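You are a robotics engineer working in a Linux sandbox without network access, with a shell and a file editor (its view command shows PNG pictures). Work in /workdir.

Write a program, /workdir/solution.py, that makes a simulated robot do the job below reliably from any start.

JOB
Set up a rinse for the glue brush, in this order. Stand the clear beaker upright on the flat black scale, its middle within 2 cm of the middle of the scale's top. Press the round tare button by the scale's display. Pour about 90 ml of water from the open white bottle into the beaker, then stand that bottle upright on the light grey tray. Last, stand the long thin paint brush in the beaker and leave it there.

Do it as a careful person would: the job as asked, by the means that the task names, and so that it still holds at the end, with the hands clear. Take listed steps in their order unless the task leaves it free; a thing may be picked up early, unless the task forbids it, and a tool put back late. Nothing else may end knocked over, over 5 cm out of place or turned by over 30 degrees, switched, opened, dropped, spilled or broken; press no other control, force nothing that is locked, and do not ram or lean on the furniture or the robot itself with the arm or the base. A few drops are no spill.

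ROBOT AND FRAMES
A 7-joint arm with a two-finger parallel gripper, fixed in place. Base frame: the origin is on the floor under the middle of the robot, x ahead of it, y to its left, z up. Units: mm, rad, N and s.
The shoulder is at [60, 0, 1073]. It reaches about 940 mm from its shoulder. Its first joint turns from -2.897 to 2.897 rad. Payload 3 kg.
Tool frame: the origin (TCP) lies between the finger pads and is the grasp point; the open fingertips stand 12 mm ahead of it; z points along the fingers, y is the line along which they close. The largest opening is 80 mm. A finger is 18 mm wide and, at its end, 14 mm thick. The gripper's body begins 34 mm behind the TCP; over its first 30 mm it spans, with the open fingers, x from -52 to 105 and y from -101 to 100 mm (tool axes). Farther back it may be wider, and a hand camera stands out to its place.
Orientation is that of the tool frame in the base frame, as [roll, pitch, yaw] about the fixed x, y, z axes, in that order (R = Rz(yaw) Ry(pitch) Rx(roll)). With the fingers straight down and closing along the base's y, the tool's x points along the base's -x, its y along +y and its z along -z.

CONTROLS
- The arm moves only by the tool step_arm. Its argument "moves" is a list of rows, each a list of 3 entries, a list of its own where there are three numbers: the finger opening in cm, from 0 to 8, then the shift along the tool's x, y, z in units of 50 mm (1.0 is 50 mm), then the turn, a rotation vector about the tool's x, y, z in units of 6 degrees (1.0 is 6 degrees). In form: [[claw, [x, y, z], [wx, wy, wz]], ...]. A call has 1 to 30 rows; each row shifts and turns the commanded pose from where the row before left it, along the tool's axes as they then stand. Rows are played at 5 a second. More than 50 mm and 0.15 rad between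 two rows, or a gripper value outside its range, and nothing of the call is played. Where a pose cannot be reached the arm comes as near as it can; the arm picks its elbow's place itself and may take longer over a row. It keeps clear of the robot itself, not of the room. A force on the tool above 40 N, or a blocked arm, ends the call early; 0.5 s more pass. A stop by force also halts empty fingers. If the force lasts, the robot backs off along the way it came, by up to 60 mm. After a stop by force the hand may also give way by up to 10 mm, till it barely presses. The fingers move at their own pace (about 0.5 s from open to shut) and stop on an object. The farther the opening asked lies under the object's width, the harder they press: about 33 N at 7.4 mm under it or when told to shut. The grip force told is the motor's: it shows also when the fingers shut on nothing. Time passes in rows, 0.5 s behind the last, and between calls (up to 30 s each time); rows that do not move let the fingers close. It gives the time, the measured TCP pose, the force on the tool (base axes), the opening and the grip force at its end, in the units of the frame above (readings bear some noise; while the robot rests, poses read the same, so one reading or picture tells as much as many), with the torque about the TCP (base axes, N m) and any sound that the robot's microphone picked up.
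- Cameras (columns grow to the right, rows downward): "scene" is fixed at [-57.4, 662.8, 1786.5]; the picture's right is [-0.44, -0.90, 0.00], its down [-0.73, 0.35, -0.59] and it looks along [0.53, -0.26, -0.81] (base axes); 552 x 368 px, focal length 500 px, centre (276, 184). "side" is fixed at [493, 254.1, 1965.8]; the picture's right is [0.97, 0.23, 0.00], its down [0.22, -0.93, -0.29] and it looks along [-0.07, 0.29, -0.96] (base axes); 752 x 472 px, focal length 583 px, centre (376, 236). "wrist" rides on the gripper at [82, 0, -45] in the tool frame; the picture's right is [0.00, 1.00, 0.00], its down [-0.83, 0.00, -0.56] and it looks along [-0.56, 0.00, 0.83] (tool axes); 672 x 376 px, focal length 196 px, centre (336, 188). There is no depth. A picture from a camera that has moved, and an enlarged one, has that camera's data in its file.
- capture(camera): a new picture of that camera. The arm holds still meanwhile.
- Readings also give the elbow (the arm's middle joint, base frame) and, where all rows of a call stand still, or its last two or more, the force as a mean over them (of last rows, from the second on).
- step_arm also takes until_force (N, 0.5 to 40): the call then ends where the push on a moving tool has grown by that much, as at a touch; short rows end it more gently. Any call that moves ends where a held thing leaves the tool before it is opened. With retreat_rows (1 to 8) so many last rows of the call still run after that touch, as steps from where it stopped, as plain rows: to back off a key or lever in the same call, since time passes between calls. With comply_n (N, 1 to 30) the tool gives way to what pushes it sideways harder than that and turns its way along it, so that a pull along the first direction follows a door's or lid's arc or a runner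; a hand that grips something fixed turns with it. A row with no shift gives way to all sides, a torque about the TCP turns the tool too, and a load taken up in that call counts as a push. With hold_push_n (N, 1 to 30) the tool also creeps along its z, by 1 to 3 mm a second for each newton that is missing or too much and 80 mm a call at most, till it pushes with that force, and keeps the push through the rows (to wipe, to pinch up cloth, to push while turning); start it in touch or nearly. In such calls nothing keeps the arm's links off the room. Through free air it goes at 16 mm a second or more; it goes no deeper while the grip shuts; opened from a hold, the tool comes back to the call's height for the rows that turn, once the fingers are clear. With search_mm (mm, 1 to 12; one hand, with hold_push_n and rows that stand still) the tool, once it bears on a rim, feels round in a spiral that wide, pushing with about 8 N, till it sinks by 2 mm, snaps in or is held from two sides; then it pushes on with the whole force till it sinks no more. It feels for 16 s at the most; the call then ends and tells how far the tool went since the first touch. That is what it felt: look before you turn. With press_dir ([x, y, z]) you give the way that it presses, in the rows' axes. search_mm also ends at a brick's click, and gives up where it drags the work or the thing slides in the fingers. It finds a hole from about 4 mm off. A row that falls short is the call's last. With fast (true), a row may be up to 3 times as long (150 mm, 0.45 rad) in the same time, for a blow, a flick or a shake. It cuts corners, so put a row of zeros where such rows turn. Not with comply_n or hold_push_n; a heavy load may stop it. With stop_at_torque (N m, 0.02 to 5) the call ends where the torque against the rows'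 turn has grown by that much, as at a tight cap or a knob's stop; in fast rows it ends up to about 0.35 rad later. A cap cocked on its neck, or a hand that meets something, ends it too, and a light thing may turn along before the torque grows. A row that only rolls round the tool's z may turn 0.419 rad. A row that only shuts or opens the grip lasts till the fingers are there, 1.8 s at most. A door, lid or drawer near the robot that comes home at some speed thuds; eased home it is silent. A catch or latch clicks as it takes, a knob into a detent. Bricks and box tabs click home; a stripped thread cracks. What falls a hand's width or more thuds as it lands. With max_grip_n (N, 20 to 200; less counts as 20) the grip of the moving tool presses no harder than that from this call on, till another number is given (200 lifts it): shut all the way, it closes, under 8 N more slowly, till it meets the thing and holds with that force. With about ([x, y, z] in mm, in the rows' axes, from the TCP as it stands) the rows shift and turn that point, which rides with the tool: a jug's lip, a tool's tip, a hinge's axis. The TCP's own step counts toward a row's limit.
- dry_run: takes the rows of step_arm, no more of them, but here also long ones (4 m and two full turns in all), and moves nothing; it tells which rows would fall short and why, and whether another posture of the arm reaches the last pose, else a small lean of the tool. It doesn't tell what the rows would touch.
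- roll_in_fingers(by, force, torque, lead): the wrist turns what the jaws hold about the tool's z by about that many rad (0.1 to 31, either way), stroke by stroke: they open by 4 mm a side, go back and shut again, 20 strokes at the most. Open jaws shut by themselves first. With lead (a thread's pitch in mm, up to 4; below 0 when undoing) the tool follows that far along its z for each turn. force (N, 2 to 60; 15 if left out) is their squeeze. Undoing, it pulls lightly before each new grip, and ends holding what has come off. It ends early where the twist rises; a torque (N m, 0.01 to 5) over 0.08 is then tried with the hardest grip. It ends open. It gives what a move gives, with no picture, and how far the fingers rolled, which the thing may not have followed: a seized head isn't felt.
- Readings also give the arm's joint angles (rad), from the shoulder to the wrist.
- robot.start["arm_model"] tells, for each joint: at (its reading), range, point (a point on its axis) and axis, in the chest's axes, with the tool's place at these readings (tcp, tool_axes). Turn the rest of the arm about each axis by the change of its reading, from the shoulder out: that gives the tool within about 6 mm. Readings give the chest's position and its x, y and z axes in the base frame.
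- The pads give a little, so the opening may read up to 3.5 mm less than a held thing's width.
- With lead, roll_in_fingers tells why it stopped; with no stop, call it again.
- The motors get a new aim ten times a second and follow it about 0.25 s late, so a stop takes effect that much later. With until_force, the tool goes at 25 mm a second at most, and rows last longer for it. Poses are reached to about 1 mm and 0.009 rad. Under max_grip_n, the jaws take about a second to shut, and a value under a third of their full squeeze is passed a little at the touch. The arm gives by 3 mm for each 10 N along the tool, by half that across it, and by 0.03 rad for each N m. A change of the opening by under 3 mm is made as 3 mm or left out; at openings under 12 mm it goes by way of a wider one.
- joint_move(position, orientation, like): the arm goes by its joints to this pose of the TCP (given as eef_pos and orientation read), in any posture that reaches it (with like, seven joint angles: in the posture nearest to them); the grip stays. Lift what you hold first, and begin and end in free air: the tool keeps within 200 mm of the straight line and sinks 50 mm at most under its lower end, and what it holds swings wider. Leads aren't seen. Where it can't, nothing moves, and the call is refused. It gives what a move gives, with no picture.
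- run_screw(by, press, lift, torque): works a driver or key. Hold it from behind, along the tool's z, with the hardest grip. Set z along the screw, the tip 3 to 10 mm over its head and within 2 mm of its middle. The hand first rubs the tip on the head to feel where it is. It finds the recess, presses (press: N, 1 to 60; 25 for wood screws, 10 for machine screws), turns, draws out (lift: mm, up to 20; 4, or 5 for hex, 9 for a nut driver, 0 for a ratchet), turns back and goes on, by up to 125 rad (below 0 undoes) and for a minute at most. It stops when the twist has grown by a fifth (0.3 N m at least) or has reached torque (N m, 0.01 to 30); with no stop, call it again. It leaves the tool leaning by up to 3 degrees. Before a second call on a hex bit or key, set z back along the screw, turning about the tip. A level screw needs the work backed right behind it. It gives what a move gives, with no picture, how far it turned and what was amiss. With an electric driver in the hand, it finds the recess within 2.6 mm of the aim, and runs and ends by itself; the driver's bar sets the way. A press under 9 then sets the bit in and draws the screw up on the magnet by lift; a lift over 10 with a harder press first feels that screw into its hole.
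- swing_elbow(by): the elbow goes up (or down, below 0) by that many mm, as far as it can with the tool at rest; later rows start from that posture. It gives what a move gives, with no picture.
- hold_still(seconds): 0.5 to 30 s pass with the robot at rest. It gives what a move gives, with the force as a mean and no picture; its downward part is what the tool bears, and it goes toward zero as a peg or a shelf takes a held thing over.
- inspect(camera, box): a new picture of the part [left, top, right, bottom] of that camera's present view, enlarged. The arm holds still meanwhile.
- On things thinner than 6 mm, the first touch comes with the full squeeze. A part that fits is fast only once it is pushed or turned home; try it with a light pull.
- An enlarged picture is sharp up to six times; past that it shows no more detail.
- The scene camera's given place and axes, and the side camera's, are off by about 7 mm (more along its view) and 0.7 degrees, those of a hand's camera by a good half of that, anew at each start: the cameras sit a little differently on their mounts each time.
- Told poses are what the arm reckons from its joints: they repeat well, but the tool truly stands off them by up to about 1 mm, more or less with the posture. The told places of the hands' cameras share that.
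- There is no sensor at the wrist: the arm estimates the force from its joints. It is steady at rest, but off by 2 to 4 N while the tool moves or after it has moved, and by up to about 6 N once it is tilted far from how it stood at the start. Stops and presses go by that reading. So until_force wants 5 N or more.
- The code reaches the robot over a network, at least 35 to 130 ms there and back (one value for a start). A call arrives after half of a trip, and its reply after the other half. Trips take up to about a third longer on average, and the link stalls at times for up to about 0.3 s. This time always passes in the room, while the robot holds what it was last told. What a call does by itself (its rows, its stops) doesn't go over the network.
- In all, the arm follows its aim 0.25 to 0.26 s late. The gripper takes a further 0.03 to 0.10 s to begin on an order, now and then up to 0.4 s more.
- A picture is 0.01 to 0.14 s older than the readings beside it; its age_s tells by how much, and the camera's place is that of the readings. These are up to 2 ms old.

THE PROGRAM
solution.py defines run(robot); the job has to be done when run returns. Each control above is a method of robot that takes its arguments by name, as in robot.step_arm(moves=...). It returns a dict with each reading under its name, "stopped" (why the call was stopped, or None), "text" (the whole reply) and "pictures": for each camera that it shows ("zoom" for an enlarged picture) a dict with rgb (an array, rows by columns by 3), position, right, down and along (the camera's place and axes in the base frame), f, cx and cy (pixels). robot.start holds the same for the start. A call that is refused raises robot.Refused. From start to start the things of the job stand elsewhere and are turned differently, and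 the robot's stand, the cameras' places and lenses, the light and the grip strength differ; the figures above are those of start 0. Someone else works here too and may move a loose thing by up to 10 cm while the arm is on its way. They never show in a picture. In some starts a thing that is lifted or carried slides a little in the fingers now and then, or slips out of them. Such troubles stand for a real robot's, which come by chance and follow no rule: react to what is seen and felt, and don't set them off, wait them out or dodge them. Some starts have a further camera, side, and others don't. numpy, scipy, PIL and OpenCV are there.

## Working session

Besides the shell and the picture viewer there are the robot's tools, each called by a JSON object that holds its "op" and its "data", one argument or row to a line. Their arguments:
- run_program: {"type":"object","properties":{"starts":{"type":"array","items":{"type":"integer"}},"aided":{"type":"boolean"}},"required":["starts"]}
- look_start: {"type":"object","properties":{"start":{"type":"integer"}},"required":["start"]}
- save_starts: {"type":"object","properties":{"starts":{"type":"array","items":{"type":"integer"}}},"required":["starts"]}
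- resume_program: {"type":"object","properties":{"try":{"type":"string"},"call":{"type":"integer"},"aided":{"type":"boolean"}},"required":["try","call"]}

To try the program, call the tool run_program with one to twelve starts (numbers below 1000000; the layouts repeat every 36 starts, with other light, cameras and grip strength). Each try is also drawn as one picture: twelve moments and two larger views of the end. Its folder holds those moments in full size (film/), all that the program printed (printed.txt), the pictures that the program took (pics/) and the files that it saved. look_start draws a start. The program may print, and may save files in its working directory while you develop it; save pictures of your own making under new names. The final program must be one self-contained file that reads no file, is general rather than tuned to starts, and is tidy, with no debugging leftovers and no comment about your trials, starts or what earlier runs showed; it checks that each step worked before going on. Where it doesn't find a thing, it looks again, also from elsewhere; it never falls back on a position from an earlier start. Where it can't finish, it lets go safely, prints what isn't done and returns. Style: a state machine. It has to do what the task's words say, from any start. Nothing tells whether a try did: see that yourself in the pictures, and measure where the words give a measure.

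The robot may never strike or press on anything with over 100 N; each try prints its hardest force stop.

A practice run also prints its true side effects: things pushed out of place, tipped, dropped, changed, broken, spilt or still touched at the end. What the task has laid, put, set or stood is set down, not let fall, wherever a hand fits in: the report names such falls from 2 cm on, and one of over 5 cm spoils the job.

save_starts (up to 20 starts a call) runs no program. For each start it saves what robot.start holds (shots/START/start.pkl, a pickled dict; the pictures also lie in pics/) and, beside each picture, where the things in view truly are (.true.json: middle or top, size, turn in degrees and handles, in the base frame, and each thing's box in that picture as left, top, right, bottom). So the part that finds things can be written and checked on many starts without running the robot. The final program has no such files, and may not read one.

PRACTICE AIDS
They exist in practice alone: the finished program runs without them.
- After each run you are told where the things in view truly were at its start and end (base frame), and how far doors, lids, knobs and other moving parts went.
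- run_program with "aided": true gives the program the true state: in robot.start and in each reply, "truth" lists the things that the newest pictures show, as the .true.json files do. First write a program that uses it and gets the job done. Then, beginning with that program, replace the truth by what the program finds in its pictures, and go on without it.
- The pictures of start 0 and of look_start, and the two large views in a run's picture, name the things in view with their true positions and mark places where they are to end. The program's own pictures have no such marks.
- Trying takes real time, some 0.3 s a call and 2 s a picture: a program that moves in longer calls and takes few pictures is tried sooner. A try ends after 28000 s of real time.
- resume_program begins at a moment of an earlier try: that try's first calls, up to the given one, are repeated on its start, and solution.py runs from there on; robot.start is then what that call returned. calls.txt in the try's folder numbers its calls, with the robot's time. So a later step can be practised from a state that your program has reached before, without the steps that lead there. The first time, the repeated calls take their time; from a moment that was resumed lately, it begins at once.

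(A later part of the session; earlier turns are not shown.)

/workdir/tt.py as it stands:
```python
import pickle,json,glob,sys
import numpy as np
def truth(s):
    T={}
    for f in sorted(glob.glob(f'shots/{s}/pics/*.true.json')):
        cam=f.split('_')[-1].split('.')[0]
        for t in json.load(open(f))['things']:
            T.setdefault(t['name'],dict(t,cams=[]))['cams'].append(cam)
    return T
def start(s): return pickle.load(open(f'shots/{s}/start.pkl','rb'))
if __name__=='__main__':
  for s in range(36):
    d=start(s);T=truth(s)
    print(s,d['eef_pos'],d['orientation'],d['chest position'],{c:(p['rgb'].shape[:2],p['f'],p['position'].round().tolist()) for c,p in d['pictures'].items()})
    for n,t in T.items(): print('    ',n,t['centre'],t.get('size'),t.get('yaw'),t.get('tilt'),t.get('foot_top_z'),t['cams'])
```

```bash
cd /workdir; cat src/e1_view.py src/e2_match.py src/e3_display.py src/e4_eye.py
```

```text
# ------------------------------------------------------------------ pictures

@dataclass
class View:
    """A picture with the pose of its camera, whose z looks ahead."""
    rgb: np.ndarray
    focal: float
    centre: np.ndarray
    pose: np.ndarray
    hand: tuple = ()        # the tool's pose and the fingers' opening, if the camera rides on it

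    @staticmethod
    def of(picture, hand=()):
        pose = shift(picture["position"])
        pose[:3, :3] = np.transpose([picture["right"], picture["down"], picture["along"]])
        return View(picture["rgb"], picture["f"], np.array([picture["cx"], picture["cy"]]), pose, hand)

    def corrected(self, correction):
        return replace(self, pose=self.pose @ correction)

    @cached_property
    def half(self):
        rgb = cv2.resize(self.rgb, None, fx=0.5, fy=0.5, interpolation=cv2.INTER_AREA)
        return replace(self, rgb=rgb, focal=self.focal / 2, centre=self.centre / 2)

    def reduced(self, points, mm):
        """The view, reduced till so many mm at the nearest of the points span only a few pixels."""
        span = self.focal * mm / length(points - place_of(self.pose)).min()
        return self.half.reduced(points, mm) if span > 3 and len(self.rgb) > 60 else self

    def pixels(self, points):
        """Where the points show, as complex numbers: column + row * 1j."""
        local = (points - place_of(self.pose)) @ self.pose[:3, :3]
        spots = self.centre + self.focal * local[..., :2] / np.maximum(local[..., 2:], 1e-3)
        return np.clip(spots[..., 0], -1e4, 1e4) + 1j * np.clip(spots[..., 1], -1e4, 1e4)

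    @staticmethod
    def sample(image, pixels):
        """The image's values at a 2D array of pixels; zero outside."""
        return cv2.remap(image, (pixels.real - 0.5).astype(np.float32), (pixels.imag - 0.5).astype(np.float32),
                         cv2.INTER_LINEAR)

    @cached_property
    def clear(self):
        """One where the picture isn't hidden by the hand, else zero."""
        mask = np.zeros(self.rgb.shape[:2], np.float32)
        mask[1:-1, 1:-1] = 1
        if self.hand:
            for corners in hand_blocks(self.hand[1]):
                spots = self.pixels(apply(self.hand[0], corners))
                cv2.fillConvexPoly(mask, cv2.convexHull(np.c_[spots.real, spots.imag].astype(np.int32)), 0)
        return cv2.erode(mask, np.ones((3, 3)))

    @cached_property
    def cues(self):
        """Per pixel: crisp edges, as a vector at twice their normal's angle, then brightness and warmth of colour."""
        colour = cv2.GaussianBlur(np.log(self.rgb + np.float32(25)), None, 0.7)
        slopes = cv2.Sobel(colour, -1, 1, 0) + 1j * cv2.Sobel(colour, -1, 0, 1)
        tensor = cv2.GaussianBlur(as_pairs((slopes ** 2).sum(2)), None, 0.7)
        power = length(tensor)[..., None] + 1e-9
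        edges = tensor / power * np.log1p(np.sqrt(power / (4 * np.median(power) + 0.003)))
        tints = np.dstack([colour.mean(2), colour[..., 0] - colour[..., 2]])
        return np.dstack([edges - cv2.GaussianBlur(edges, None, 3.0),
                          tints - cv2.GaussianBlur(tints, None, 20.0)]).astype(np.float32)

    def read(self, pixels):
        """The edges and the tints at the pixels, both as complex numbers, and whether they are in sight."""
        cues, clear = self.sample(self.cues, pixels).view(np.complex64), self.sample(self.clear, pixels)
        return cues[..., 0] * clear, cues[..., 1] * clear, clear


def as_pairs(numbers):
    return np.stack([numbers.real, numbers.imag], -1)


def hand_blocks(opening):
    """The corners of the blocks that make up the fingers and the palm."""
    blocks = [np.transpose(grid((-20, 20), (-101, 101), (-34, -40)))]
    for side in (-1, 1):
        for (inner, outer, z), (back_inner, back_outer, back_z) in (((0, 13, 12), (0, 15, -8)),
                                                                    ((5, 16, -4), (10, 28, -34))):
            blocks.append([(x, side * (opening / 2 + y), depth) for x in (-10, 10)
                           for y, depth in ((inner, z), (outer, z), (back_inner, back_z), (back_outer, back_z))])
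    return blocks


def level_grid(centre, reach, cell, height):
    """A square grid of points at this height, with x along its rows."""
    ticks = np.arange(-reach, reach, cell, dtype=np.float32)
    return np.dstack(np.broadcast_arrays(centre[0] + ticks, centre[1] + ticks[:, None], height)).astype(np.float32)


def landmarks(view, centre):
    """Small marks on the bench, seen as from above: their places, rays in the camera's frame and descriptors."""
    points = level_grid(centre, 600, 1.3, BENCH_Z + 30)
    pixels = view.pixels(points)
    plan = view.sample(cv2.cvtColor(view.rgb, cv2.COLOR_RGB2GRAY), pixels)
    sift = cv2.SIFT_create(contrastThreshold=0.025)
    marks = sift.detect(plan, view.sample(view.clear, pixels).astype(np.uint8))
    upright = {mark.pt: cv2.KeyPoint(*mark.pt, mark.size, 0, 0, mark.octave) for mark in marks if mark.size < 12}
    if len(upright) < 5:
        return None
    marks, descriptors = sift.compute(plan, list(upright.values()))
    places = points[0, 0] + 1.3 * np.array([(mark.pt[0] - 0.25, mark.pt[1] - 0.25, 0) for mark in marks])
    return places, unit(apply(np.linalg.inv(view.pose), places)), descriptors


def calibrate(views, centre):
    """How the hand camera truly sits against its told pose, so that the rays to marks seen twice meet."""
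    seen = [(view, *marks) for view in views if (marks := landmarks(view, centre))]
    pairs = []
    for (a, a_places, a_rays, a_looks), (b, b_places, b_rays, b_looks) in combinations(seen, 2):
        unlike = cdist(a_looks, b_looks)
        unlike[cdist(a_places, b_places) > 130] = 1e3
        other, (best, second) = unlike.argmin(1), np.partition(unlike, 1)[:, :2].T
        sure = (unlike.argmin(0)[other] == np.arange(len(other))) & (best < 0.8 * second) & (best < 300)
        pairs.append((a.pose, a_rays[sure], b.pose, b_rays[other[sure]]))
    if sum(len(pair[1]) for pair in pairs) < 30:
        return np.eye(4)

    def correction(values):
        return shift(values[:3]) @ spin(values[3:])

    def misses(values):
        found = []
        for a, a_rays, b, b_rays in pairs:
            a, b = a @ correction(values), b @ correction(values)
            base = unit(place_of(b) - place_of(a))
            a_rays, b_rays = a_rays @ a[:3, :3].T, b_rays @ b[:3, :3].T
            found.append(np.cross(a_rays, b_rays) @ base
                         / np.hypot(length(np.cross(a_rays, base)), length(np.cross(b_rays, base))))
        return np.concatenate(found)

    values, spread = np.zeros(6), np.array([4, 4, 8, 0.008, 0.008, 0.008])
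    for noise in (0.03, 0.015, 0.008, 0.004, 0.002, 0.002, 0.002):
        weights = 1 / np.hypot(noise, misses(values))
        values = least_squares(lambda v: np.r_[misses(v) * weights, v / spread], values, x_scale=spread).x
    return correction(values)

# ------------------------------------------------------------ finding things

def loop(x, y, half_x, half_y, rounding, z, spacing):
    """Points round a level rectangle with rounded corners, and the tangents there."""
    angles = np.linspace(0, 2 * np.pi, 240, endpoint=False) + 1e-3
    corners = np.c_[x + half_x * np.sign(np.cos(angles)), y + half_y * np.sign(np.sin(angles))]
    path = (corners + max(rounding, 1e-3) * np.c_[np.cos(angles), np.sin(angles)]) @ [1, 1j]
    path = np.append(path, path[0])
    along = np.append(0, np.cumsum(abs(np.diff(path))))
    marks = np.arange(spacing / 2, along[-1], spacing)
    points, ahead = np.interp(marks, along, path), np.interp(marks + 0.01, along, path)
    return np.c_[as_pairs(points), np.full(len(marks), z), unit(as_pairs(ahead - points)), 0 * marks]


def skin(profile, spacing, axis=np.eye(4)):
    """Points on a turned body with this (height, radius) profile, and the normals there."""
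    heights, radii = np.transpose(profile)
    z, angles = grid(np.arange(heights[0] + spacing / 2, heights[-1], spacing), deg(np.arange(0, 360, 7.5)))
    radius, slope = np.interp(z, heights, radii), np.interp(z + 0.5, heights, radii) - np.interp(z - 0.5, heights, radii)
    outward = np.c_[np.cos(angles), np.sin(angles)]
    return np.c_[apply(axis, np.c_[outward * radius[:, None], z]), unit(np.c_[outward, -slope]) @ axis[:3, :3].T]


@dataclass
class Shape:
    """What a thing looks like."""
    loops: list                 # level edges
    yaws: np.ndarray            # the turns that it can be told apart in
    needed: float               # the score that a match must reach
    skin: np.ndarray = None     # a turned body, whose outline depends on the view
    stripes: tuple = ()         # points and the tint (brightness + warmth * 1j) by which they stand out along y

    def outline(self, eye):
        """Points and tangents of the edges that show from this place in the thing's frame."""
        edges = np.vstack(self.loops)
        if self.skin is None:
            return edges
        sight = unit(self.skin[:, :3] - eye)
        grazing = abs((sight * self.skin[:, 3:]).sum(1)) < 0.066
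        rim = np.c_[self.skin[:, :3], np.cross(self.skin[:, 3:], sight)][grazing]
        return rim if self.stripes else np.vstack([edges, rim])


STRIPE_SIDES = np.array([[0, -8, 0], [0, 8, 0]])
SHAPES = {
    "bench": Shape([loop(-107.5, 55.5, 152.5, 83.5, 0, 45, 14), loop(-164, 114.5, 75, 17.5, 0, 45, 8),
                    loop(10.5, 58.5, 27.5, 27.5, 0, 45, 8), loop(0, 0, 0, 0, 25, 45, 8),
                    loop(212, 206, 95, 85, 0, 110, 10), loop(166.5, 171.5, 27.5, 27.5, 0, 110, 10)],
                   deg(np.arange(0, 360, 2.0)), 0.27),
    "scale": Shape([loop(0, 0, 66.5, 91.5, 18, 16, 8), loop(0, -86.5, 30, 12, 0, 18, 3), loop(55, -86, 0, 0, 9, 21, 5)],
                   deg(np.arange(0, 360, 3.0)), 0.3),
    "bottle": Shape([loop(0, 0, 0, 0, 11.5, 148, 2), loop(0, 0, 0, 0, 15.5, 131, 3)], np.zeros(1), 0.16,
                    skin([(0, 29), (96, 29), (106, 26.5), (129, 13)], 4)),
    "tray": Shape([loop(0, 0, 64.5, 39.5, 3, 9.5, 4), loop(0, 0, 22.5, 38, 0, 4, 7)], deg(np.arange(0, 180, 4.0)), 0.2),
    "brush": Shape([loop(-15, 0, 65, 0, 3.6, BRUSH_AXIS, 6)], deg(np.arange(0, 360, 2.0)), 0.17,
                   skin([(-112, 1.8), (-60, 3), (0, 4.2), (25, 4.5), (52, 3.8), (90, 3.2), (112, 0.6)], 5,
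                        slide(Z, BRUSH_AXIS) @ turn(Y, np.pi / 2)),
                   ((np.linspace([-100, 0, 5], [50, 0, 5], 31), -1), (np.linspace([85, 0, 5], [107, 0, 5], 12), 1j))),
    "beaker": Shape([loop(0, 0, 0, 0, 28.7, 75, 2.5), loop(0, 0, 0, 0, 26, 2, 4)], np.zeros(1), 0.16,
                    skin([(3, 26), (73, 28.5)], 3)),
}


def weight_of(counts, views):
    """What sums over so many sightings are divided by: a little more, so that a glimpse counts for less."""
    return np.maximum(counts, 0.6) + 0.15 * len(views)


def scorer(name, pose, views):
    """A function that tells how well the thing, in poses close to this one, matches the views."""
    shape = SHAPES[name]
    outlines = [shape.outline(place_of(np.linalg.inv(pose) @ view.pose)) for view in views]

    def score(poses):
        sums, counts = np.zeros((2, 1 + len(shape.stripes), len(poses)))
        for view, outline in zip(views, outlines):
            if not len(outline):
                continue
            pixels = view.pixels(apply(poses, outline[:, :3]))
            along = view.pixels(apply(poses, outline[:, :3] + outline[:, 3:])) - pixels
            edges, _, clear = view.read(pixels)
            sums[0] += np.tanh(-(edges * np.exp(-2j * np.angle(along))).real).sum(1) / len(outline)
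            counts[0] += clear.mean(1)
            for part, (points, tint) in enumerate(shape.stripes, 1):
                (_, middle, clear), *sides = [view.read(view.pixels(apply(poses, points + side)))
                                              for side in (0, *STRIPE_SIDES)]
                contrast = np.min([((middle - side[1]) * np.conj(tint)).real for side in sides], 0)
                sums[part] += (0.4 * np.tanh(3 * contrast) * clear).mean(1)
                counts[part] += clear.mean(1)
        return (sums / weight_of(counts, views)).mean(0)

    return score


def fit(name, pose, views, motions, step=2.0):
    """Climbs to the pose that matches best, by the motions (a function of three lengths); also tells its score."""
    offsets = np.transpose(grid(*[np.arange(-2, 3)] * 3))
    for size in (step, step / 2, step / 4, step / 8):
        poses = motions(pose, *(offsets * size).T)
        points = apply(pose, SHAPES[name].loops[0][:, :3])
        scores = scorer(name, pose, [view.reduced(points, size) for view in views])(poses) - 1e-6 * length(offsets)
        pose = poses[scores.argmax()]
    return pose, scores.max()


def differ(name, pose, other, mm):
    """Whether the two poses put some part of the thing further apart than that."""
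    points = np.vstack(SHAPES[name].loops)[:, :3]
    return length(apply(pose, points) - apply(other, points)).max() > mm


def on_level(name):
    """The motions of a thing that stays on its support."""
    def motions(pose, x, y, twist):
        return shift(np.c_[x, y, 0 * x]) @ pose @ turn(Z, twist / 100 * (len(SHAPES[name].yaws) > 1))
    return motions


def in_fingers(tool):
    """The motions of a thing between the fingers."""
    def motions(pose, x, z, twist):
        return tool @ shift(np.c_[x, 0 * x, z]) @ turn(Y, twist / 60) @ np.linalg.inv(tool) @ pose
    return motions


def from_above(views, points):
    """The mean edges and tints of the views on a level grid, with the edges' angles as seen from above."""
    edge_sum, tint_sum, count = 0, 0, 0
    for view in views:
        pixels = view.pixels(points)
        edges, tints, clear = view.read(pixels)
        by_y, by_x = np.gradient(pixels)
        normal = np.exp(-0.5j * np.angle(edges))
        turned = np.exp(2j * np.arctan2((normal * by_y).real, (normal * by_x).real))
        edge_sum, tint_sum, count = edge_sum + np.tanh(abs(edges)) * turned, tint_sum + tints, count + clear
    count = weight_of(count, views)
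    return [fft.fft2((total / count).astype(np.complex64)) for total in (edge_sum, tint_sum)]


def candidates(name, views, centre, reach, allowed):
    """The likeliest poses of the thing within reach of the centre, and at its height."""
    shape = SHAPES[name]
    cell = 3.0 if name in ("bench", "scale") else 2.0
    marks = [(edge[:, :3], 0, -(edge[:, 3] + 1j * edge[:, 4]) ** 2) for edge in shape.loops]
    for points, tint in shape.stripes:
        marks += [(points + side, 1, share * tint * 20 / len(points)) for side, share in zip((0, *STRIPE_SIDES), (2, -1, -1))]
    size = fft.next_fast_len(int(2 * (reach + max(length(mark[0][:, :2]).max() for mark in marks)) / cell))
    views = [view.reduced(centre[None], cell) for view in views]
    maps = {z: from_above(views, level_grid(centre, size * cell / 2, cell, centre[2] + z))
            for z in {mark[0][0, 2] for mark in marks}}
    best, best_yaw = np.full((size, size), -np.inf), np.zeros((size, size))
    for yaw in shape.yaws:
        stamps = defaultdict(lambda: np.zeros((size, size), np.complex64))
        for points, cue, weights in marks:
            columns, rows = np.round(apply(turn(Z, yaw), points)[:, :2] / cell).astype(int).T
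            np.add.at(stamps[points[0, 2], cue], (rows, columns), weights * np.exp(2j * yaw * (cue == 0)))
        scores = fft.ifft2(sum(maps[z][cue] * fft.fft2(stamp).conj() for (z, cue), stamp in stamps.items())).real
        best_yaw[scores > best] = yaw
        best = np.maximum(best, scores)
    places = level_grid(centre, size * cell / 2, cell, centre[2])
    peaks = (best == cv2.dilate(best, np.ones((9, 9)))) & (abs(places - centre).max(2) <= reach)
    poses = (shift(places[peaks]) @ turn(Z, best_yaw[peaks]))[np.argsort(-best[peaks])[:200]]
    return poses[allowed(poses)][:10]


def search(name, views, centre, reach, allowed):
    """The thing's best pose near the centre, and its score."""
    fits = [fit(name, pose, views, on_level(name)) for pose in candidates(name, views, centre, reach, allowed)]
    return max(fits, key=lambda found: found[1], default=(None, 0.0))

# ------------------------------------------------------- reading the display

DIGITS = """
....++.... .......... ....++.... ....++.... .......... .......... ....+++... .......... ...++++... ....++....
..+####+.. ...+##+... ..######.. ..######.. .....###+. .########. ..+#####.. +########. ..######.. ..#####+..
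.+##++##+. .+####+... .###++###. .###++###. ....+###+. .###+++++. .+##++##+. +########. .###++###. .###++##+.
.##+..+##. .##+##+... .##+..+##. +##+..+##. ...+####.. .##+...... .##+..+++. ......+##. .##+..+##. +##+..+##.
.##+..+##. .+..##+... ......+##. ......+##. ...##.##+. .##+...... .##....... ......##.. .##+..+##. +##...+##.
+##...+##. ....##+... ......###. ......##+. ..+#+.##.. .##+###+.. +##.++++.. .....##+.. .+##..##+. +##...+##+
+##....##. ....##+... .....+##.. ...+###+.. ..##..##+. .#######+. +#######+. ....+##... ..+####+.. .##+..+##+
+##....##. ....##+... ....###+.. ...+####.. .##...##+. .+++..+##+ +###..+##. ....##+... .+##++##+. .+#######+
.##....##. ....##+... ...###.... ......+##. +#+...##+. .......##+ +##+...##+ ...+##.... .##+..+##. ..+##++##.
.##+..+##. ....##+... ..###..... .......##+ ########## .......##+ .##+...##+ ...+#+.... +##....##+ ......+##.
.##+..+##. ....##+... .+##...... +##....##+ ++++++###+ +##...+##+ .##+..+##. ...##+.... +##....##+ .++...+##.
.+##++##+. .+++###+++ +###+####. .###++###. ......##+. .###++###. .+##++###. ...##..... .###..+##. .###++##+.
..+####+.. .########+ +########+ .+######+. ......##+. .+######.. ..+#####.. ..+##..... .+######+. ..#####+..
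...+++.... .......... ....+..... ...++++... .......... ...++++... ....+++... ....+..... ...++++... ...+++....
"""
INK = np.float32([[".+#".index(sign) for sign in "".join(row.split())] for row in DIGITS.strip().splitlines()])
GLYPHS = np.hsplit(INK, 10)

# The text shrinks to fit the display: a digit's width and where each digit begins. The last one counts tenths.
TEXT_LAYOUTS = [(12.05, (0, 18.1)), (10.05, (0, 10.05, 25.15)), (8.35, (0, 8.35, 16.7, 29.35))]


def read_display(view, scale):
    """The grams that the scale's display shows in this view, or None if they can't be read for sure."""
    readings = []
    for width, starts in TEXT_LAYOUTS:
        cell = width / 20
        x, y = np.meshgrid(np.arange(-55, 55, cell), np.arange(35, -35, -cell))
        pixels = view.pixels(apply(scale, DISPLAY_MIDDLE + np.dstack([x, y, 0 * x])))
        ink = cv2.GaussianBlur(-view.sample(view.rgb[..., 1].astype(np.float32), pixels), None, 0.8)
        glyphs = [cv2.GaussianBlur(cv2.resize(glyph, (20, 28)), None, 0.8) for glyph in GLYPHS]
        matches = np.array([cv2.dilate(cv2.matchTemplate(ink, glyph, cv2.TM_CCOEFF_NORMED), np.ones((3, 3)))
                            for glyph in glyphs])
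        columns = np.round(np.array(starts) / cell).astype(int)
        span = matches.shape[2] - columns[-1]
        slots = np.array([matches[:, :, column:column + span] for column in columns]).reshape(len(columns), 10, -1)
        slots = slots[:, :, slots.max(1).mean(0).argmax()]
        second, best = np.sort(slots)[:, -2:].T
        readings.append((best.min(), (best - second)[:-1].min(), int("".join(map(str, slots.argmax(1)))) / 10))
    match, lead, grams = max(readings)
    return grams if match > 0.8 and lead > 0.02 else None

class Eye:
    """Takes the pictures."""

    def __init__(self, robot, hand):
        self.robot, self.hand = robot, hand
        self.views = {camera: View.of(picture) for camera, picture in robot.start["pictures"].items()}
        self.cameras = sorted(self.views)
        self.mount = np.linalg.inv(hand.pose) @ self.views["wrist"].pose
        self.correction = np.eye(4)

    def snap(self):
        """A view from the hand, with the camera's pose as it is told."""
        picture = self.robot.capture(camera="wrist")["pictures"]["wrist"]
        return View.of(picture, (self.hand.pose, self.hand.width))

    def look(self):
        return self.snap().corrected(self.correction)

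    def enlarge(self, camera, point, reach):
        """An enlarged view of what lies within reach of the point, or None if that is out of the picture."""
        view = self.views[camera]
        if camera == "wrist":
            view = replace(view, pose=self.hand.pose @ self.mount)
        size, spot = np.array(view.rgb.shape[1::-1]), as_pairs(view.pixels(point))
        if (spot < 0).any() or (spot > size).any():
            return None
        half = size / 2 * np.clip(2 * reach * view.focal / length(point - place_of(view.pose)) / size[1], 1 / 6, 0.7)
        middle = np.clip(spot, half, size - half)
        box = np.r_[middle - half, middle + half].astype(int).tolist()
        zoom = View.of(self.robot.inspect(camera=camera, box=box)["pictures"]["zoom"])
        return zoom.corrected(self.correction) if camera == "wrist" else zoom

    def grams(self, scale):
        """What the display shows to the first camera that can read it, or None."""
        for camera in self.cameras:
            view = self.enlarge(camera, apply(scale, [DISPLAY_MIDDLE])[0], 55)
            grams = view and read_display(view, scale)
            if grams is not None:
                self.cameras.sort(key=lambda other: other != camera)
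                return grams
        return None
```

```bash
cd /workdir; cat src/f_ways.py src/g_job.py
```

```text
# ---------------------------------------------------------- ways to do each step

TRAVEL_Z = 1210.0
HEADINGS = deg(np.arange(0, 360, 10))
STAND_OFF = 110.0
POUR_TILTS = deg([0, 25, 50, 65, 80, 106])
LIP_HEIGHTS = [115, 100, 58, 32, 20, 22]    # over the beaker's rim, at these tilts
LIP_SHORT = [80, 45, 12, 7, 6, 4]           # of the beaker's middle; the stream arcs forward
BRUSH_LEANS = deg([18, 28])                 # going in, and as it is let go


def aloft(planner, poses):
    """The poses, brought to where the arm can swing freely."""
    offset = (place_of(poses) - planner.arm.shoulder) * [1, 1, 0]
    high = poses.copy()
    high[..., :3, 3] = planner.arm.shoulder + unit(offset) * np.clip(length(offset), 400, 580)[..., None]
    high[..., 2, 3] = np.maximum(TRAVEL_Z, poses[..., 2, 3])
    return high


def carrying(name):
    return Leg(WIDTHS[name], name, carried=True)


def beaker_grasps(beaker):
    """Grasps round the beaker under its rim, with the drawback of each."""
    headings, tilts = grid(HEADINGS, deg([0, 15, -15, 30, -30, 42, -42]))
    depths = np.minimum(34 / np.cos(tilts) - 29 * np.tan(abs(tilts)) - 6, 22)
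    return shift(place_of(beaker)) @ slide(Z, BEAKER_HEIGHT - depths) @ hand_axes(headings, tilts), abs(tilts)


def bottle_grasps(bottle):
    """Slanting grasps under the shoulder, from which the hand camera looks into the mouth."""
    return backed(shift(place_of(bottle) + 83 * Z) @ hand_axes(HEADINGS, deg(60)), 5.5), 0 * HEADINGS


def brush_grasps(brush):
    """Grasps across the handle, best with the fingers slanting towards the bristles and the camera over them."""
    headings, tilts = grid([0, np.pi], deg([25, 10, -5, -20]))
    heights = 1 + 12 * np.cos(tilts) + 9 * abs(np.sin(tilts))
    grasps = brush @ slide(X, -25 - 8 * abs(np.sin(tilts))) @ slide(Z, heights) @ hand_axes(headings, tilts)
    return grasps, headings / 2 + abs(tilts * np.cos(headings) - deg(25))


def tare_presses(scale):
    """Poses in which the lowest part of the shut fingertips just touches the tare button."""
    headings, tilts = grid(HEADINGS[::2], deg([0, 25, -25]))
    button = shift(apply(scale, [TARE_BUTTON])[0])
    return backed(button @ hand_axes(headings, tilts) @ slide(X, 8 * np.sign(tilts)), 12), 4 * abs(tilts)


def reach_for(planner, joints, grasps, drawbacks, leg):
    """Routes from aloft, by way of a stand-off, to the grasps that leave room for the hand."""
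    roomy = planner.gap(grasps, moved_balls(grasps, HAND_BALLS), leg) > 1
    if not roomy.any():
        raise Trouble(f"there is no room for the hand at the {leg.target}")
    grasps, drawbacks = grasps[roomy], drawbacks[roomy]
    routes, which = planner.from_anywhere(aloft(planner, backed(grasps, STAND_OFF)), joints)
    routes, copy, upward = *routes.fork([0, 1])[:1], *grid(which, [0, 1])
    near = raised(backed(grasps[copy], STAND_OFF * (1 - upward)), STAND_OFF * upward)
    routes = routes.charged(drawbacks[copy] + 0.3 * upward).to(near, Leg(leg.opening)).to(grasps[copy], leg)
    return replace(routes, grips=np.linalg.inv(routes.last) @ planner.places[leg.target])


def stand_on(routes, name, spot, support):
    """Routes that carry the upright thing to the spot, stand it there and draw back."""
    leg = carrying(name)
    routes, headings, heights = routes.fork(HEADINGS[::2], BENCH_Z + np.array([40.0, 70.0, 105.0, 170.0]))
    standing = shift(spot) @ turn(Z, headings)
    routes = routes.charged((heights - BENCH_Z) / 100).level(heights, leg.touching(*SOLIDS, "top"))
    routes = routes.carry([raised(standing, heights - spot[2])], leg).carry([standing], leg.touching("top", support))
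    return routes.to(backed(routes.last, STAND_OFF), Leg(OPENINGS[name], name, touches=(support,)))


def pour_poses(beaker, heading, tilt):
    """The poses of the bottle, tilted towards heading with its lip over the beaker."""
    lip = [-np.interp(tilt, POUR_TILTS, LIP_SHORT), 0, BEAKER_HEIGHT + np.interp(tilt, POUR_TILTS, LIP_HEIGHTS)]
    return (shift(place_of(beaker)) @ turn(Z, heading) @ shift(lip) @ turn(Y, tilt)
            @ shift([-NECK_RADIUS, 0, -BOTTLE_HEIGHT]))


def facing_away(grips):
    """The grips of a round thing, with the thing's x turned to where the fingers point."""
    ahead = grips[..., 2, :3]
    return grips @ turn(Z, np.arctan2(ahead[..., 1], ahead[..., 0]))


def pour_from(routes, scale, beaker):
    """Routes that carry the bottle to the beaker and can tilt it there, best over the display's side."""
    leg = carrying("bottle")
    routes, headings = replace(routes, grips=facing_away(routes.grips)).fork(HEADINGS)
    poses = [pour_poses(beaker, headings, tilt) for tilt in POUR_TILTS]
    routes = routes.charged(0.5 * (1 - np.sin(headings - yaw_of(scale))))
    routes = routes.level(poses[0][:, 2, 3], leg.touching(*SOLIDS, "top")).carry(poses[:1], leg)
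    tilted = routes.carry(poses[1:], leg.touching("beaker"))
    return replace(routes, gap=tilted.gap, effort=tilted.effort)


def brush_poses(beaker, heading, lean, drawn):
    """The brush's poses across the beaker's middle, bristles down and towards heading, drawn out by so much."""
    floor = 3.5
    middle = (BEAKER_HEIGHT + floor) / 2
    return (shift(place_of(beaker) + middle * Z) @ turn(Z, heading) @ turn(Y, np.pi / 2 - lean)
            @ slide(X, (middle - floor - 2) / np.cos(lean) - BRUSH_HALF - drawn) @ slide(Z, -BRUSH_AXIS))


def lean_in(routes, beaker):
    """Routes that bring the brush over the beaker, dip it in, lean it on the rim and draw back."""
    leg = carrying("brush")
    routes, headings = routes.fork(HEADINGS)
    routes = routes.level(BENCH_Z + 200, leg.touching(*SOLIDS, "top"))
    routes = routes.carry([brush_poses(beaker, headings, BRUSH_LEANS[0], 110)], leg)
    inside = [brush_poses(beaker, headings, lean, 0) for lean in BRUSH_LEANS]
    routes = routes.carry(inside, leg.touching("top", "beaker", "scale"))
    return routes.to(backed(routes.last, 80), Leg(OPENINGS["brush"], "brush"))


def leans_in(views, beaker):
    """Whether the views show the brush leaning in the beaker."""
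    headings, leans = grid(deg(np.arange(0, 360, 3)), deg(np.arange(24, 37, 1.5)))
    poses = brush_poses(beaker, headings, leans, 0)
    scores = [scorer("brush", batch[0], views)(batch) for batch in np.split(poses, 24)]
    _, score = fit("brush", poses[np.argmax(scores)], views, lambda pose, *lengths: shift(np.transpose(lengths)) @ pose)
    return score > SHAPES["brush"].needed


def plan_pick(planner, joints, name, grasps, errand):
    """The best route to a grasp of the thing from which its errand can be done."""
    leg = Leg(OPENINGS[name], name, touches=("top",))
    routes = reach_for(planner, joints, *grasps(planner.places[name]), leg).best(120)
    for batch in (slice(0, 12), slice(12, 48), slice(48, 120)):
        errands = errand(routes[batch]) if len(routes[batch]) else routes[batch]
        if np.isfinite(errands.cost).any():
            return errands.best()
    raise Trouble(f"there is no clear way to take the {name}")

# ------------------------------------------------------------------- the job

TOPS = {"bench": 0.0, "scale": SCALE_TOP, "tray": TRAY_FLOOR}
RESTS_ON = {"bench": ["bench"], "scale": ["bench"], "tray": ["bench"],
            "bottle": ["bench", "tray"], "brush": ["bench"], "beaker": ["bench", "scale"]}

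# Looks over the bench: bearing from the middle of things, heading from inward and tilt, all in degrees.
SURVEY_ROUNDS = [[(-22, 0, 15), (0, 80, 38), (22, -20, -8)], [(10, -80, 30), (0, 0, 10), (-15, 70, 5)],
                 [(35, 0, 20), (-35, -40, 20), (0, 130, 25)], [(60, 0, 15), (-60, 0, 15), (15, 40, 20)]]


class Moved(Trouble):
    """A thing isn't where it was."""

    def __init__(self, name):
        super().__init__(f"the {name} isn't where it was")
        self.name = name


class Job:
    """The state machine. Each state is a method that checks its own work and returns the next state."""

    def __init__(self, robot):
        self.hand = Hand(robot)
        self.eye = Eye(robot, self.hand)
        self.places = {}
        self.planner = Planner(Arm(robot.start), self.places)
        self.held = None
        self.grip = np.eye(4)       # the held thing's pose in the tool's frame
        self.grip_error = np.eye(4)  # from how it shows to the hand camera, to how it is
        self.taken_from = None
        self.tared = self.poured = self.brush_in = False
        self.doubted = None

    def run(self):
        state, setbacks = self.survey, Counter()
        while state:
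            try:
                state = state()
            except Trouble as trouble:
                print(f"{state.__name__}: {trouble}")
                setbacks[state] += 1
                self.doubted = getattr(trouble, "name", None) or self.held
                state = self.recover if setbacks[state] <= 5 and state != self.give_up else self.give_up
                if setbacks[self.give_up]:
                    state = None

    # ---- states

    def survey(self):
        """Looks over the bench, calibrates the hand camera on the way, and finds all things."""
        scene = self.eye.views["scene"].pose
        centre = place_of(scene) + scene[:3, 2] * (BENCH_Z - scene[2, 3]) / scene[2, 2]
        centre = self.on_bench(self.bearing(centre), 600)
        told = []
        for number, looks in enumerate(SURVEY_ROUNDS):
            for aside, heading, tilt in looks:
                told += self.look_down(self.on_bench(self.bearing(centre) + deg(aside), 570), deg(heading), deg(tilt))
            self.eye.correction = calibrate(told, centre)
            views = [view.corrected(self.eye.correction) for view in told]
            self.places.clear()
            for name in SHAPES if number else ["bench", "scale"]:
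                self.locate(name, views, centre, 500)
            if len(self.places) == len(SHAPES):
                return self.next_step()
            if self.places:
                centre = self.on_bench(np.mean([self.bearing(place_of(pose)) for pose in self.places.values()]), 600)
        raise Trouble("not found: " + ", ".join(name for name in SHAPES if name not in self.places))

    def take_beaker(self):
        self.take("beaker", beaker_grasps, lambda routes: stand_on(routes, "beaker", self.top_of("scale"), "scale"))
        return self.place_beaker

    def place_beaker(self):
        self.stand("scale")
        return self.next_step()

    def tare(self):
        scale = self.places["scale"]
        route = reach_for(self.planner, self.hand.joints, *tare_presses(scale), Leg(SHUT, "scale")).best()
        self.go_near(route, "scale", SHUT)
        press = self.places["scale"] @ np.linalg.inv(scale) @ route.last[0]
        self.hand.move(raised(press, 10), mm=20)
        self.hand.feel(raised(press, -7), 7)
        self.hand.move(raised(press, 30), route.poses[0, 1])
        grams = self.eye.grams(self.places["scale"])
        if grams is None:
            self.look_down(place_of(self.places["scale"]), 0, deg(15))
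            grams = self.eye.grams(self.places["scale"])
        if grams is None or grams > 0.5:
            raise Trouble(f"the display shows {grams} after the tare")
        self.tared = True
        return self.next_step()

    def take_bottle(self):
        def errand(routes):
            if not self.poured:
                routes = pour_from(routes, self.places["scale"], self.places["beaker"])
                routes = routes[np.argsort(routes.cost)[:8]]
            return stand_on(routes, "bottle", self.top_of("tray"), "tray")

        self.take("bottle", bottle_grasps, errand)
        return self.next_step()

    def pour(self):
        """Tilts the bottle little by little, and ever less as the display nears the amount."""
        route = pour_from(self.here(), self.places["scale"], self.places["beaker"]).best()
        self.hand.move(*route.poses[0, 1:])
        heading = yaw_of(route.last[0] @ self.grip)
        try:
            self.tip(heading, 25)
            self.watch("scale", "beaker")
            self.tip(heading, 50)
            tilt, grams, dry = 60.0, 0.0, 0
            while grams < WANTED_GRAMS - 2:
                dry += tilt >= np.degrees(POUR_TILTS[-1])
                if dry > 5:
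                    break
                tilt += 2.5 if grams < 1 else np.clip((WANTED_GRAMS - grams) / 32, 0.3, 2)
                tilt = min(tilt, np.degrees(POUR_TILTS[-1]))
                self.tip(heading, tilt)
                if grams < WANTED_GRAMS - 8:
                    self.hand.wait(0.5)
                    self.watch()
                grams = self.weigh(heading, tilt)
        finally:
            if self.holds():
                self.tip(heading, 50)
        self.hand.wait(1.0)
        grams = self.weigh(heading, 50)
        self.tip(heading, 0)
        if grams < WANTED_GRAMS - 5 and dry <= 5:
            raise Trouble(f"there are only {grams} g in the beaker")
        print(f"poured {grams} g")
        self.poured = True
        return self.place_bottle

    def place_bottle(self):
        self.stand("tray")
        return self.next_step()

    def take_brush(self):
        self.take("brush", brush_grasps, lambda routes: lean_in(routes, self.places["beaker"]))
        return self.place_brush

    def place_brush(self):
        route = lean_in(self.here(), self.places["beaker"]).best()
        self.hand.move(*route.poses[0, 1:3])
        self.watch("beaker")
        heading = yaw_of(route.poses[0, 2] @ route.grips[0])
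        self.carry(brush_poses(self.places["beaker"], heading, BRUSH_LEANS[0], 50), mm=15)
        self.watch()
        for lean in BRUSH_LEANS:
            goal = brush_poses(self.places["beaker"], heading, lean, 0) @ np.linalg.inv(self.grip)
            if self.hand.feel(goal, 7, mm=3):
                break
        self.let_go(80)
        self.brush_in = True
        del self.places["brush"]
        return self.check

    def check(self):
        """Looks at the finished work from above."""
        views = self.look_round(self.places["beaker"])
        for name in ("scale", "tray", "bottle", "beaker"):
            self.locate(name, views)
        if not leans_in(views, self.places["beaker"]):
            self.brush_in = False
            raise Trouble("the brush isn't in the beaker")
        if self.stands_on("beaker", "scale") and self.stands_on("bottle", "tray"):
            print("all done")
            return None
        return self.next_step()

    def recover(self):
        """Gets clear, and looks again where things are."""
        lost = self.held and not self.holds()
        if lost:
            self.places[self.held], self.held = shift(place_of(self.hand.pose) * [1, 1, 0] + BENCH_Z * Z), None
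        if len(self.places) < len(SHAPES) - 1:
            return self.survey
        if not self.held:
            self.hand.grip(OPEN if lost else self.hand.opening)
        about = self.places.get(self.doubted, self.places["scale"])
        views = self.look_round(about)
        for name in RESTS_ON:
            if name not in (self.held, "bench") and not (name == "brush" and self.brush_in):
                wide = name not in self.places or (lost and name == self.doubted)
                if not self.locate(name, views, *((place_of(about), 400) if wide else ())) and wide:
                    raise Trouble(f"the {name} can't be found")
        return self.next_step()

    def give_up(self):
        """Puts back what the hand holds, gets clear and tells what is left."""
        left = {"the beaker on the scale": self.stands_on("beaker", "scale"), "the tare": self.tared,
                "the water": self.poured, "the bottle on the tray": self.stands_on("bottle", "tray"),
                "the brush in the beaker": self.brush_in}
        print("not done: " + ", ".join(step for step, done in left.items() if not done))
        if self.held and self.holds():
            self.carry(raised(self.taken_from, 170))
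            self.hand.feel(raised(self.taken_from, -15) @ np.linalg.inv(self.grip), 7, mm=3)
            self.let_go(STAND_OFF)
        self.rise()

    def next_step(self):
        """The state that carries on from how things stand."""
        if self.held:
            return {"beaker": self.place_beaker, "brush": self.place_brush,
                    "bottle": self.place_bottle if self.poured else self.pour}[self.held]
        if not self.stands_on("beaker", "scale"):
            return self.take_beaker
        if not self.tared:
            return self.tare
        if not (self.poured and self.stands_on("bottle", "tray")):
            return self.take_bottle
        return self.check if self.brush_in else self.take_brush

    # ---- knowing where things are

    def bearing(self, point):
        return np.arctan2(*(point - self.planner.arm.shoulder)[1::-1])

    def on_bench(self, bearing, distance):
        return np.r_[self.planner.arm.shoulder[:2] + distance * as_pairs(np.exp(1j * bearing)), BENCH_Z]

    def top_of(self, support):
        return place_of(self.places[support]) + TOPS[support] * Z

    def stands_on(self, name, support):
        if name == self.held or name not in self.places or support not in self.places:
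            return False
        offset = place_of(self.places[name]) - self.top_of(support)
        return abs(offset[2]) < 2 and length(offset) < (15 if support == "scale" else 30)

    def best_match(self, name, views, centre, reach):
        """Where the thing matches best within reach of the centre, on any support that it can be on."""
        found = [(None, 0.0)]
        for support in RESTS_ON[name]:
            others = {other: pose for other, pose in self.places.items()
                      if other not in (name, self.held) and RESTS_ON[other] == ["bench"] or
                      other == "bottle" and name == "beaker" and self.held != "bottle"}
            if support == "bench":
                middle, span = np.r_[centre[:2], BENCH_Z], reach
            elif support in self.places and length(self.top_of(support) - centre) < reach + 100:
                middle, span = self.top_of(support), 100 if support == "scale" else 40
                others = {other: pose for other, pose in others.items() if other != support}
            else:
                continue

            def free(poses):
                balls = moved_balls(poses, np.array([(0, 0, 0, 1.0)]))
                distance = length((place_of(poses) - self.planner.arm.shoulder)[:, :2])
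                return (gap_to_solids(balls, others) > 0) & (distance > 230) & (distance < 950)

            found.append(search(name, views, middle, span, free))
        return max(found, key=lambda match: match[1])

    def locate(self, name, views, centre=None, reach=140):
        """Finds the thing in the views, by default near where it was; tells whether it did."""
        pose, score = self.best_match(name, views, place_of(self.places[name]) if centre is None else centre, reach)
        if score < SHAPES[name].needed:
            return False
        self.places[name] = pose
        return True

    def watch(self, *names):
        """Takes a look: follows the held thing's slide in the fingers, and makes sure of the named things."""
        view = self.eye.look()
        if self.held:
            tool = self.hand.pose
            seen, score = fit(self.held, tool @ self.grip @ np.linalg.inv(self.grip_error), [view], in_fingers(tool), 4)
            grip = np.linalg.inv(tool) @ seen @ self.grip_error
            if score > SHAPES[self.held].needed and differ(self.held, grip, self.grip, 2.5):
                self.grip = grip
        for name in names:
            pose, score = fit(name, self.places[name], [view], on_level(name))
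            rival = self.best_match(name, [view], place_of(pose), 130)
            if score < SHAPES[name].needed or rival[1] > score + 0.05:
                raise Moved(name)
            if differ(name, pose, self.places[name], 4):
                self.places[name] = pose

    def look_down(self, point, heading, tilt):
        """A view, as it is told, from high over the point; none if the arm can't get there."""
        self.rise()
        goal = aloft(self.planner, shift(point) @ hand_axes(self.bearing(point) + np.pi + heading, tilt))
        try:
            route = self.planner.from_anywhere(goal[None], self.hand.joints)[0].best()
            self.hand.swing_to(goal, route.first[0], OPEN)
        except Trouble:
            return []
        return [self.eye.snap()]

    def look_round(self, place):
        """Views of the place from several sides."""
        if not self.held:
            told = sum((self.look_down(place_of(place), deg(heading), deg(tilt))
                        for heading, tilt in ((70, 15), (0, 5), (-70, 15))), [])
            return [view.corrected(self.eye.correction) for view in told]
        views = []
        start = self.hand.aim
        for lift, aside in ((40, 0), (70, 45), (70, -45)):
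            self.hand.move(raised(start, lift) @ slide(Y, aside))
            views.append(self.eye.look())
        self.hand.move(raised(start, 40))
        return views

    # ---- handling things

    def holds(self):
        return self.hand.width > WIDTHS[self.held] / 2

    def here(self):
        return self.planner.from_here(self.hand.joints, self.hand.aim, self.grip)

    def rise(self):
        if self.hand.aim[2, 3] < TRAVEL_Z - 10:
            leg = Leg(self.hand.opening).touching(*SOLIDS, "top")
            routes, upward = self.here().fork([0.0, 1.0])
            routes = routes.to(raised(backed(routes.last, 60 * (1 - upward)), 60 * upward), leg)
            routes = routes.to(aloft(self.planner, routes.last), leg)
            self.hand.move(*routes.poses[np.argmin(routes.effort - routes.gap / 20), 1:])

    def go_near(self, route, name, opening):
        """Goes to the route's stand-off, with an eye on the thing."""
        self.rise()
        self.hand.swing_to(route.poses[0, 0], route.first[0], opening)
        self.hand.move(route.poses[0, 1])
        self.watch(name)

    def take(self, name, grasps, errand):
        self.rise()
        route = plan_pick(self.planner, self.hand.joints, name, grasps, errand)
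        self.go_near(route, name, OPENINGS[name])
        self.grip = route.grips[0]
        for share in (0.45, 0.0):
            short = share * (place_of(route.poses[0, 1]) - place_of(route.poses[0, 2]))
            if self.hand.feel(shift(short) @ self.places[name] @ np.linalg.inv(self.grip), 12, mm=5):
                raise Trouble(f"the hand met something on its way to the {name}")
            self.watch(name)
        self.grip = np.linalg.inv(self.hand.aim) @ self.places[name]
        self.grip[1, 3] = route.grips[0, 1, 3]
        self.hand.grip(SHUT)
        if abs(self.hand.width - WIDTHS[name]) > 4.5:
            self.hand.grip(OPENINGS[name])
            raise Moved(name)
        self.held, self.taken_from = name, self.places[name]
        if name == "bottle":
            self.grip = facing_away(self.grip)
        tool = self.hand.pose
        seen, _ = fit(name, tool @ self.grip, [self.eye.look()], in_fingers(tool), 1.5)
        self.grip_error = np.linalg.inv(seen) @ tool @ self.grip
        self.hand.move(raised(self.hand.aim, 12), mm=6)
        self.watch()

    def carry(self, *places, **pace):
        self.hand.move(*[place @ np.linalg.inv(self.grip) for place in places], **pace)

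    def stand(self, support):
        """Stands the held thing on the middle of the support."""
        name = self.held
        route = stand_on(self.here(), name, self.top_of(support), support).best()
        self.hand.move(*route.poses[0, 1:3])
        self.watch(support)
        facing = turn(Z, yaw_of(route.poses[0, 3] @ self.grip))
        self.carry(raised(shift(self.top_of(support)) @ facing, 14), mm=12)
        self.watch(support)
        standing = shift(self.top_of(support)) @ facing
        self.carry(raised(standing, 10), mm=12)
        if not self.hand.feel(raised(standing, -12) @ np.linalg.inv(self.grip), 6) or not self.holds():
            raise Trouble(f"the {name} didn't meet the {support}")
        self.places[name] = standing
        self.let_go(STAND_OFF)
        self.watch(name)

    def let_go(self, draw):
        self.hand.grip(OPENINGS[self.held])
        self.held = None
        self.hand.move(backed(self.hand.aim, draw), mm=20)

    def tip(self, heading, tilt):
        """Brings the bottle to this tilt, in degrees, with its lip over the beaker."""
        now, goal = np.arccos(np.clip((self.hand.aim @ self.grip)[2, 2], -1, 1)), deg(tilt)
        passed = [angle for angle in POUR_TILTS if min(now, goal) + 0.05 < angle < max(now, goal) - 0.05]
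        tilts = sorted(passed, reverse=bool(goal < now)) + [goal]
        self.carry(*[pour_poses(self.places["beaker"], heading, angle) for angle in tilts], mm=20, rad=0.08)

    def weigh(self, heading, tilt):
        """The grams in the beaker; where the display is hidden, the bottle is tipped back for a look."""
        for angle in [tilt] + [angle for angle in (65, 50, 25, 0) if angle < tilt]:
            if angle != tilt:
                self.tip(heading, angle)
            grams = self.eye.grams(self.places["scale"])
            if grams is not None:
                return grams
        raise Moved("scale")


def run(robot):
    Job(robot).run()
```

```bash
cd /workdir; cat dev/probe.py dev/mk.sh dev/t4.py; ls dev; ls runs/011_start4 runs/011_start4/film; cat runs/011_start4/calls.txt | sed -n 45,60p | cut -c1-200
```

```text
# ---- development probes
import pickle, time, traceback
NM={'beaker':'beaker','scale':'bench scale','bottle':'rinse water bottle','tray':'parts tray','brush':'small paint brush'}
np.set_printoptions(precision=1, suppress=True, linewidth=200)
class Spy:
    def __init__(s,robot): s.r=robot;s.start=robot.start;s.Refused=robot.Refused;s.T={};s.pics=[];s.f=open('log.txt','w');s.t=0;s.n=0;s.job=None;s.see(robot.start)
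    def log(s,*a): print(f'[{s.n} {s.t:.0f}s]',*a,file=s.f,flush=True)
    def see(s,r):
        for t in r.get('truth') or []:
            for k,n in NM.items():
                if t['name']==n:
                    o=s.T.get(k)
                    if o and s.job and k!=s.job.held and length(np.subtract(o['centre'],t['centre']))>3 and s.last.get(k)!='held': s.log('TRUTH MOVED',k,o['centre'],o['yaw'],'->',t['centre'],t['yaw'],'tilt',t['tilt'])
                    s.T[k]=t;s.last[k]='held' if s.job and s.job.held==k else ''
    last={}
    def __getattr__(s,name):
        def call(**k):
            r=getattr(s.r,name)(**k);s.n+=1;s.t=r.get('t',s.t);s.see(r)
            if r.get('stopped'): s.log('STOP',name,r['stopped'][:110],r['eef_pos'],r['contact_force'],r['gripper_width'])
            for l in r['text'].splitlines():
                if l.startswith('heard'): s.log(l)
            for c,p in (r.get('pictures') or {}).items():
                j=s.job;s.pics.append(dict(n=s.n,cam=k.get('camera'),kind=c,pic=dict(p,rgb=cv2.imencode('.png',p['rgb'])[1]) if c!='zoom' else dict(p,rgb=cv2.imencode('.jpg',p['rgb'])[1]),tool=j.hand.pose,width=j.hand.width,T=dict(s.T),state=s.state,held=j.held,grip=j.grip.copy(),gerr=j.grip_error.copy(),places=dict(j.places),corr=j.eye.correction))
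            return r
        return call
def run(robot):
    global fit,print
    spy=Spy(robot);spy.state='';job=Job(spy);spy.job=job;t0=time.process_time()
    import builtins
    def print(*a,**k):
        if 'file' in k: return builtins.print(*a,**k)
        builtins.print(*a);spy.log('PRINT',*a)
    def err(k):
        if k not in spy.T or k not in job.places: return ''
        t=spy.T[k];d=(np.degrees(yaw_of(job.places[k]))-t['yaw']+90)%180-90
        return f"{k} {place_of(job.places[k])[:2]-t['centre'][:2]}"+('' if k in('beaker','bottle') else f' {d:.1f}')
    def wrap(name):
        f=getattr(Job,name)
        def g(self,*a):
            spy.state=name;spy.log('STATE',name,f'cpu {time.process_time()-t0:.0f}');r=f(self,*a)
            if name in('survey','recover','check'): spy.log('  errs',*[err(k) for k in NM],'corr',place_of(self.eye.correction))
            return r
        g.__name__=name;setattr(Job,name,g)
    for n in 'survey take_beaker place_beaker tare take_bottle pour place_bottle take_brush place_brush check recover give_up'.split(): wrap(n)
    W=Job.watch;F=fit;fits=[]
    def fit(name,*a):
        r=F(name,*a);fits.append((name,r[1]));return r
    def watch(self,*names):
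        fits.clear();g0=self.grip
        try: return W(self,*names)
        finally:
            o=[]
            if self.held:
                c={'beaker':37.5,'bottle':74,'brush':5}[self.held];p=self.hand.pose@self.grip;t=spy.T.get(self.held);ax=p[:3,0 if self.held=='brush' else 2]
                tl=np.degrees(np.arccos(np.clip(ax[2],-1,1)));tl=abs(tl-90) if self.held=='brush' else tl
                o.append(f"held {fits[0][1]:.2f}"+(' SLID' if self.grip is not g0 else '')+(f" err {apply(p,[[0,0,c]])[0]-t['centre']} tilt {tl:.1f}/{t['tilt']}" if t else ''))
            for k in names:
                sc=[round(float(x),2) for n,x in fits if n==k];o.append(f"{k} {sc[:1]} {sorted(set(sc[1:]))[::-1][:3]} {err(k)}")
            if names or self.grip is not g0 or spy.state!='pour': spy.log('  watch',*o)
    Job.watch=watch
    G=Eye.grams
    def grams(self,sc):
        r=G(self,sc);spy.log('  grams',r,self.cameras[0],f"{np.degrees(np.arccos(np.clip((job.hand.pose@job.grip)[2,2],-1,1))):.1f}" if job.held else '');return r
    Eye.grams=grams
    L=Job.locate
    def locate(self,name,*a):
        fits.clear();r=L(self,name,*a);spy.log('  locate',name,r,sorted({round(float(x),2) for n,x in fits})[::-1][:4]);return r
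    Job.locate=locate
    try: job.run()
    except Exception: spy.log(traceback.format_exc());raise
    finally: spy.log('END',f'cpu {time.process_time()-t0:.0f}',fits[-1:]);pickle.dump(spy.pics,open('out.pkl','wb'))
cd /workdir; cat src/[a-g]*.py > solution.py; [ "$1" = final ] || cat dev/probe.py >> solution.py; python -c "import ast;ast.parse(open('solution.py').read())"; wc -l solution.py
import sys,time;sys.path.insert(0,'dev');sys.path.insert(0,'.')
exec(''.join(open('src/'+f).read() for f in ['a_head.py','b_things.py','c_plan.py','f_ways.py']))
from tt import truth,start
import pickle,os
np.set_printoptions(precision=1,suppress=True,linewidth=200)
NM={'beaker':'beaker','scale':'bench scale','bottle':'rinse water bottle','tray':'parts tray','brush':'small paint brush'}
BENCH=pickle.load(open('dev/bench.pkl','rb'))
def places(s):
    s%=36;T=truth(s);P={k:shift([*T[n]['centre'][:2],900])@turn(Z,deg(T[n]['yaw'])) for k,n in NM.items()}
    P['bench']=np.array(BENCH[s]);return P
def hd(T): return f"h{np.degrees(np.arctan2(T[0,1],-T[1,1])):.0f} t{np.degrees(np.arctan2(T[2,0],-T[2,2])):.0f}"
if __name__=='__main__':
  for s in map(int,sys.argv[1:]) if len(sys.argv)>1 else range(36):
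    st=start(s);P=places(s);pl=Planner(Arm(st),P);q=np.array(st['joint angles']);out=[]
    spot=place_of(P['scale'])+18*Z;tray=place_of(P['tray'])+7*Z
    def bot(r):
        r=pour_from(r,P['scale'],P['beaker'])
        return stand_on(r.best(8),'bottle',tray,'tray') if np.isfinite(r.cost).any() else r
    for name,gs,on,dest in [('beaker',beaker_grasps,lambda r:stand_on(r,'beaker',spot,'scale'),spot),('bottle',bottle_grasps,bot,tray),('brush',brush_grasps,lambda r:lean_in(r,P['beaker']),None)]:
        t=time.time()
        try:
            r=plan_pick(pl,q,name,gs,on);k=6 if name=='bottle' else 4
            out.append(f"{name} c{r.cost[0]:.1f} gap{r.gap[0]:.0f} {hd(r.poses[0,2])}>{hd(r.poses[0,4])} z{(r.poses[0,k]@r.grips[0])[2,3]-900:.0f} {time.time()-t:.0f}s");q=r.first[0]
        except Trouble as e: out.append(f'{name} FAIL {e}')
        if dest is not None: P[name]=shift(dest)
    print(s,' | '.join(out),flush=True)
arm.py
base.py
bench.pkl
cal1.py
e1.py
e2.py
e3.py
e4.py
e5.py
e6.py
mk.sh
mk4.py
mont.py
o1.py
o2.py
o3.py
probe.py
t1.py
t10.py
t2.py
t3.py
t4.py
t5.py
t6.py
t7.py
t8.py
t9.py
v1.py
v10.py
v11.py
v12.py
v13.py
v2.py
v3.py
v8.py
v9.py
vv.py
runs/011_start4:
calls.txt
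film
film.png
log.txt
out.pkl
pics
printed.txt
solution.py

runs/011_start4/film:
00_0s.png
01_30s.png
02_69s.png
03_86s.png
04_98s.png
05_118s.png
06_132s.png
07_160s.png
08_185s.png
09_219s.png
10_244s.png
11_294s.png
45 97.5 s step_arm
46 100.7 s step_arm
47 102.0 s step_arm
48 102.1 s inspect
49 104.0 s step_arm
50 108.1 s joint_move
51 109.4 s step_arm
52 111.2 s step_arm
53 111.2 s capture
54 118.0 s step_arm
55 119.0 s step_arm
56 120.9 s step_arm
57 125.3 s joint_move
58 126.2 s step_arm
59 126.3 s capture
60 128.8 s joint_move
```

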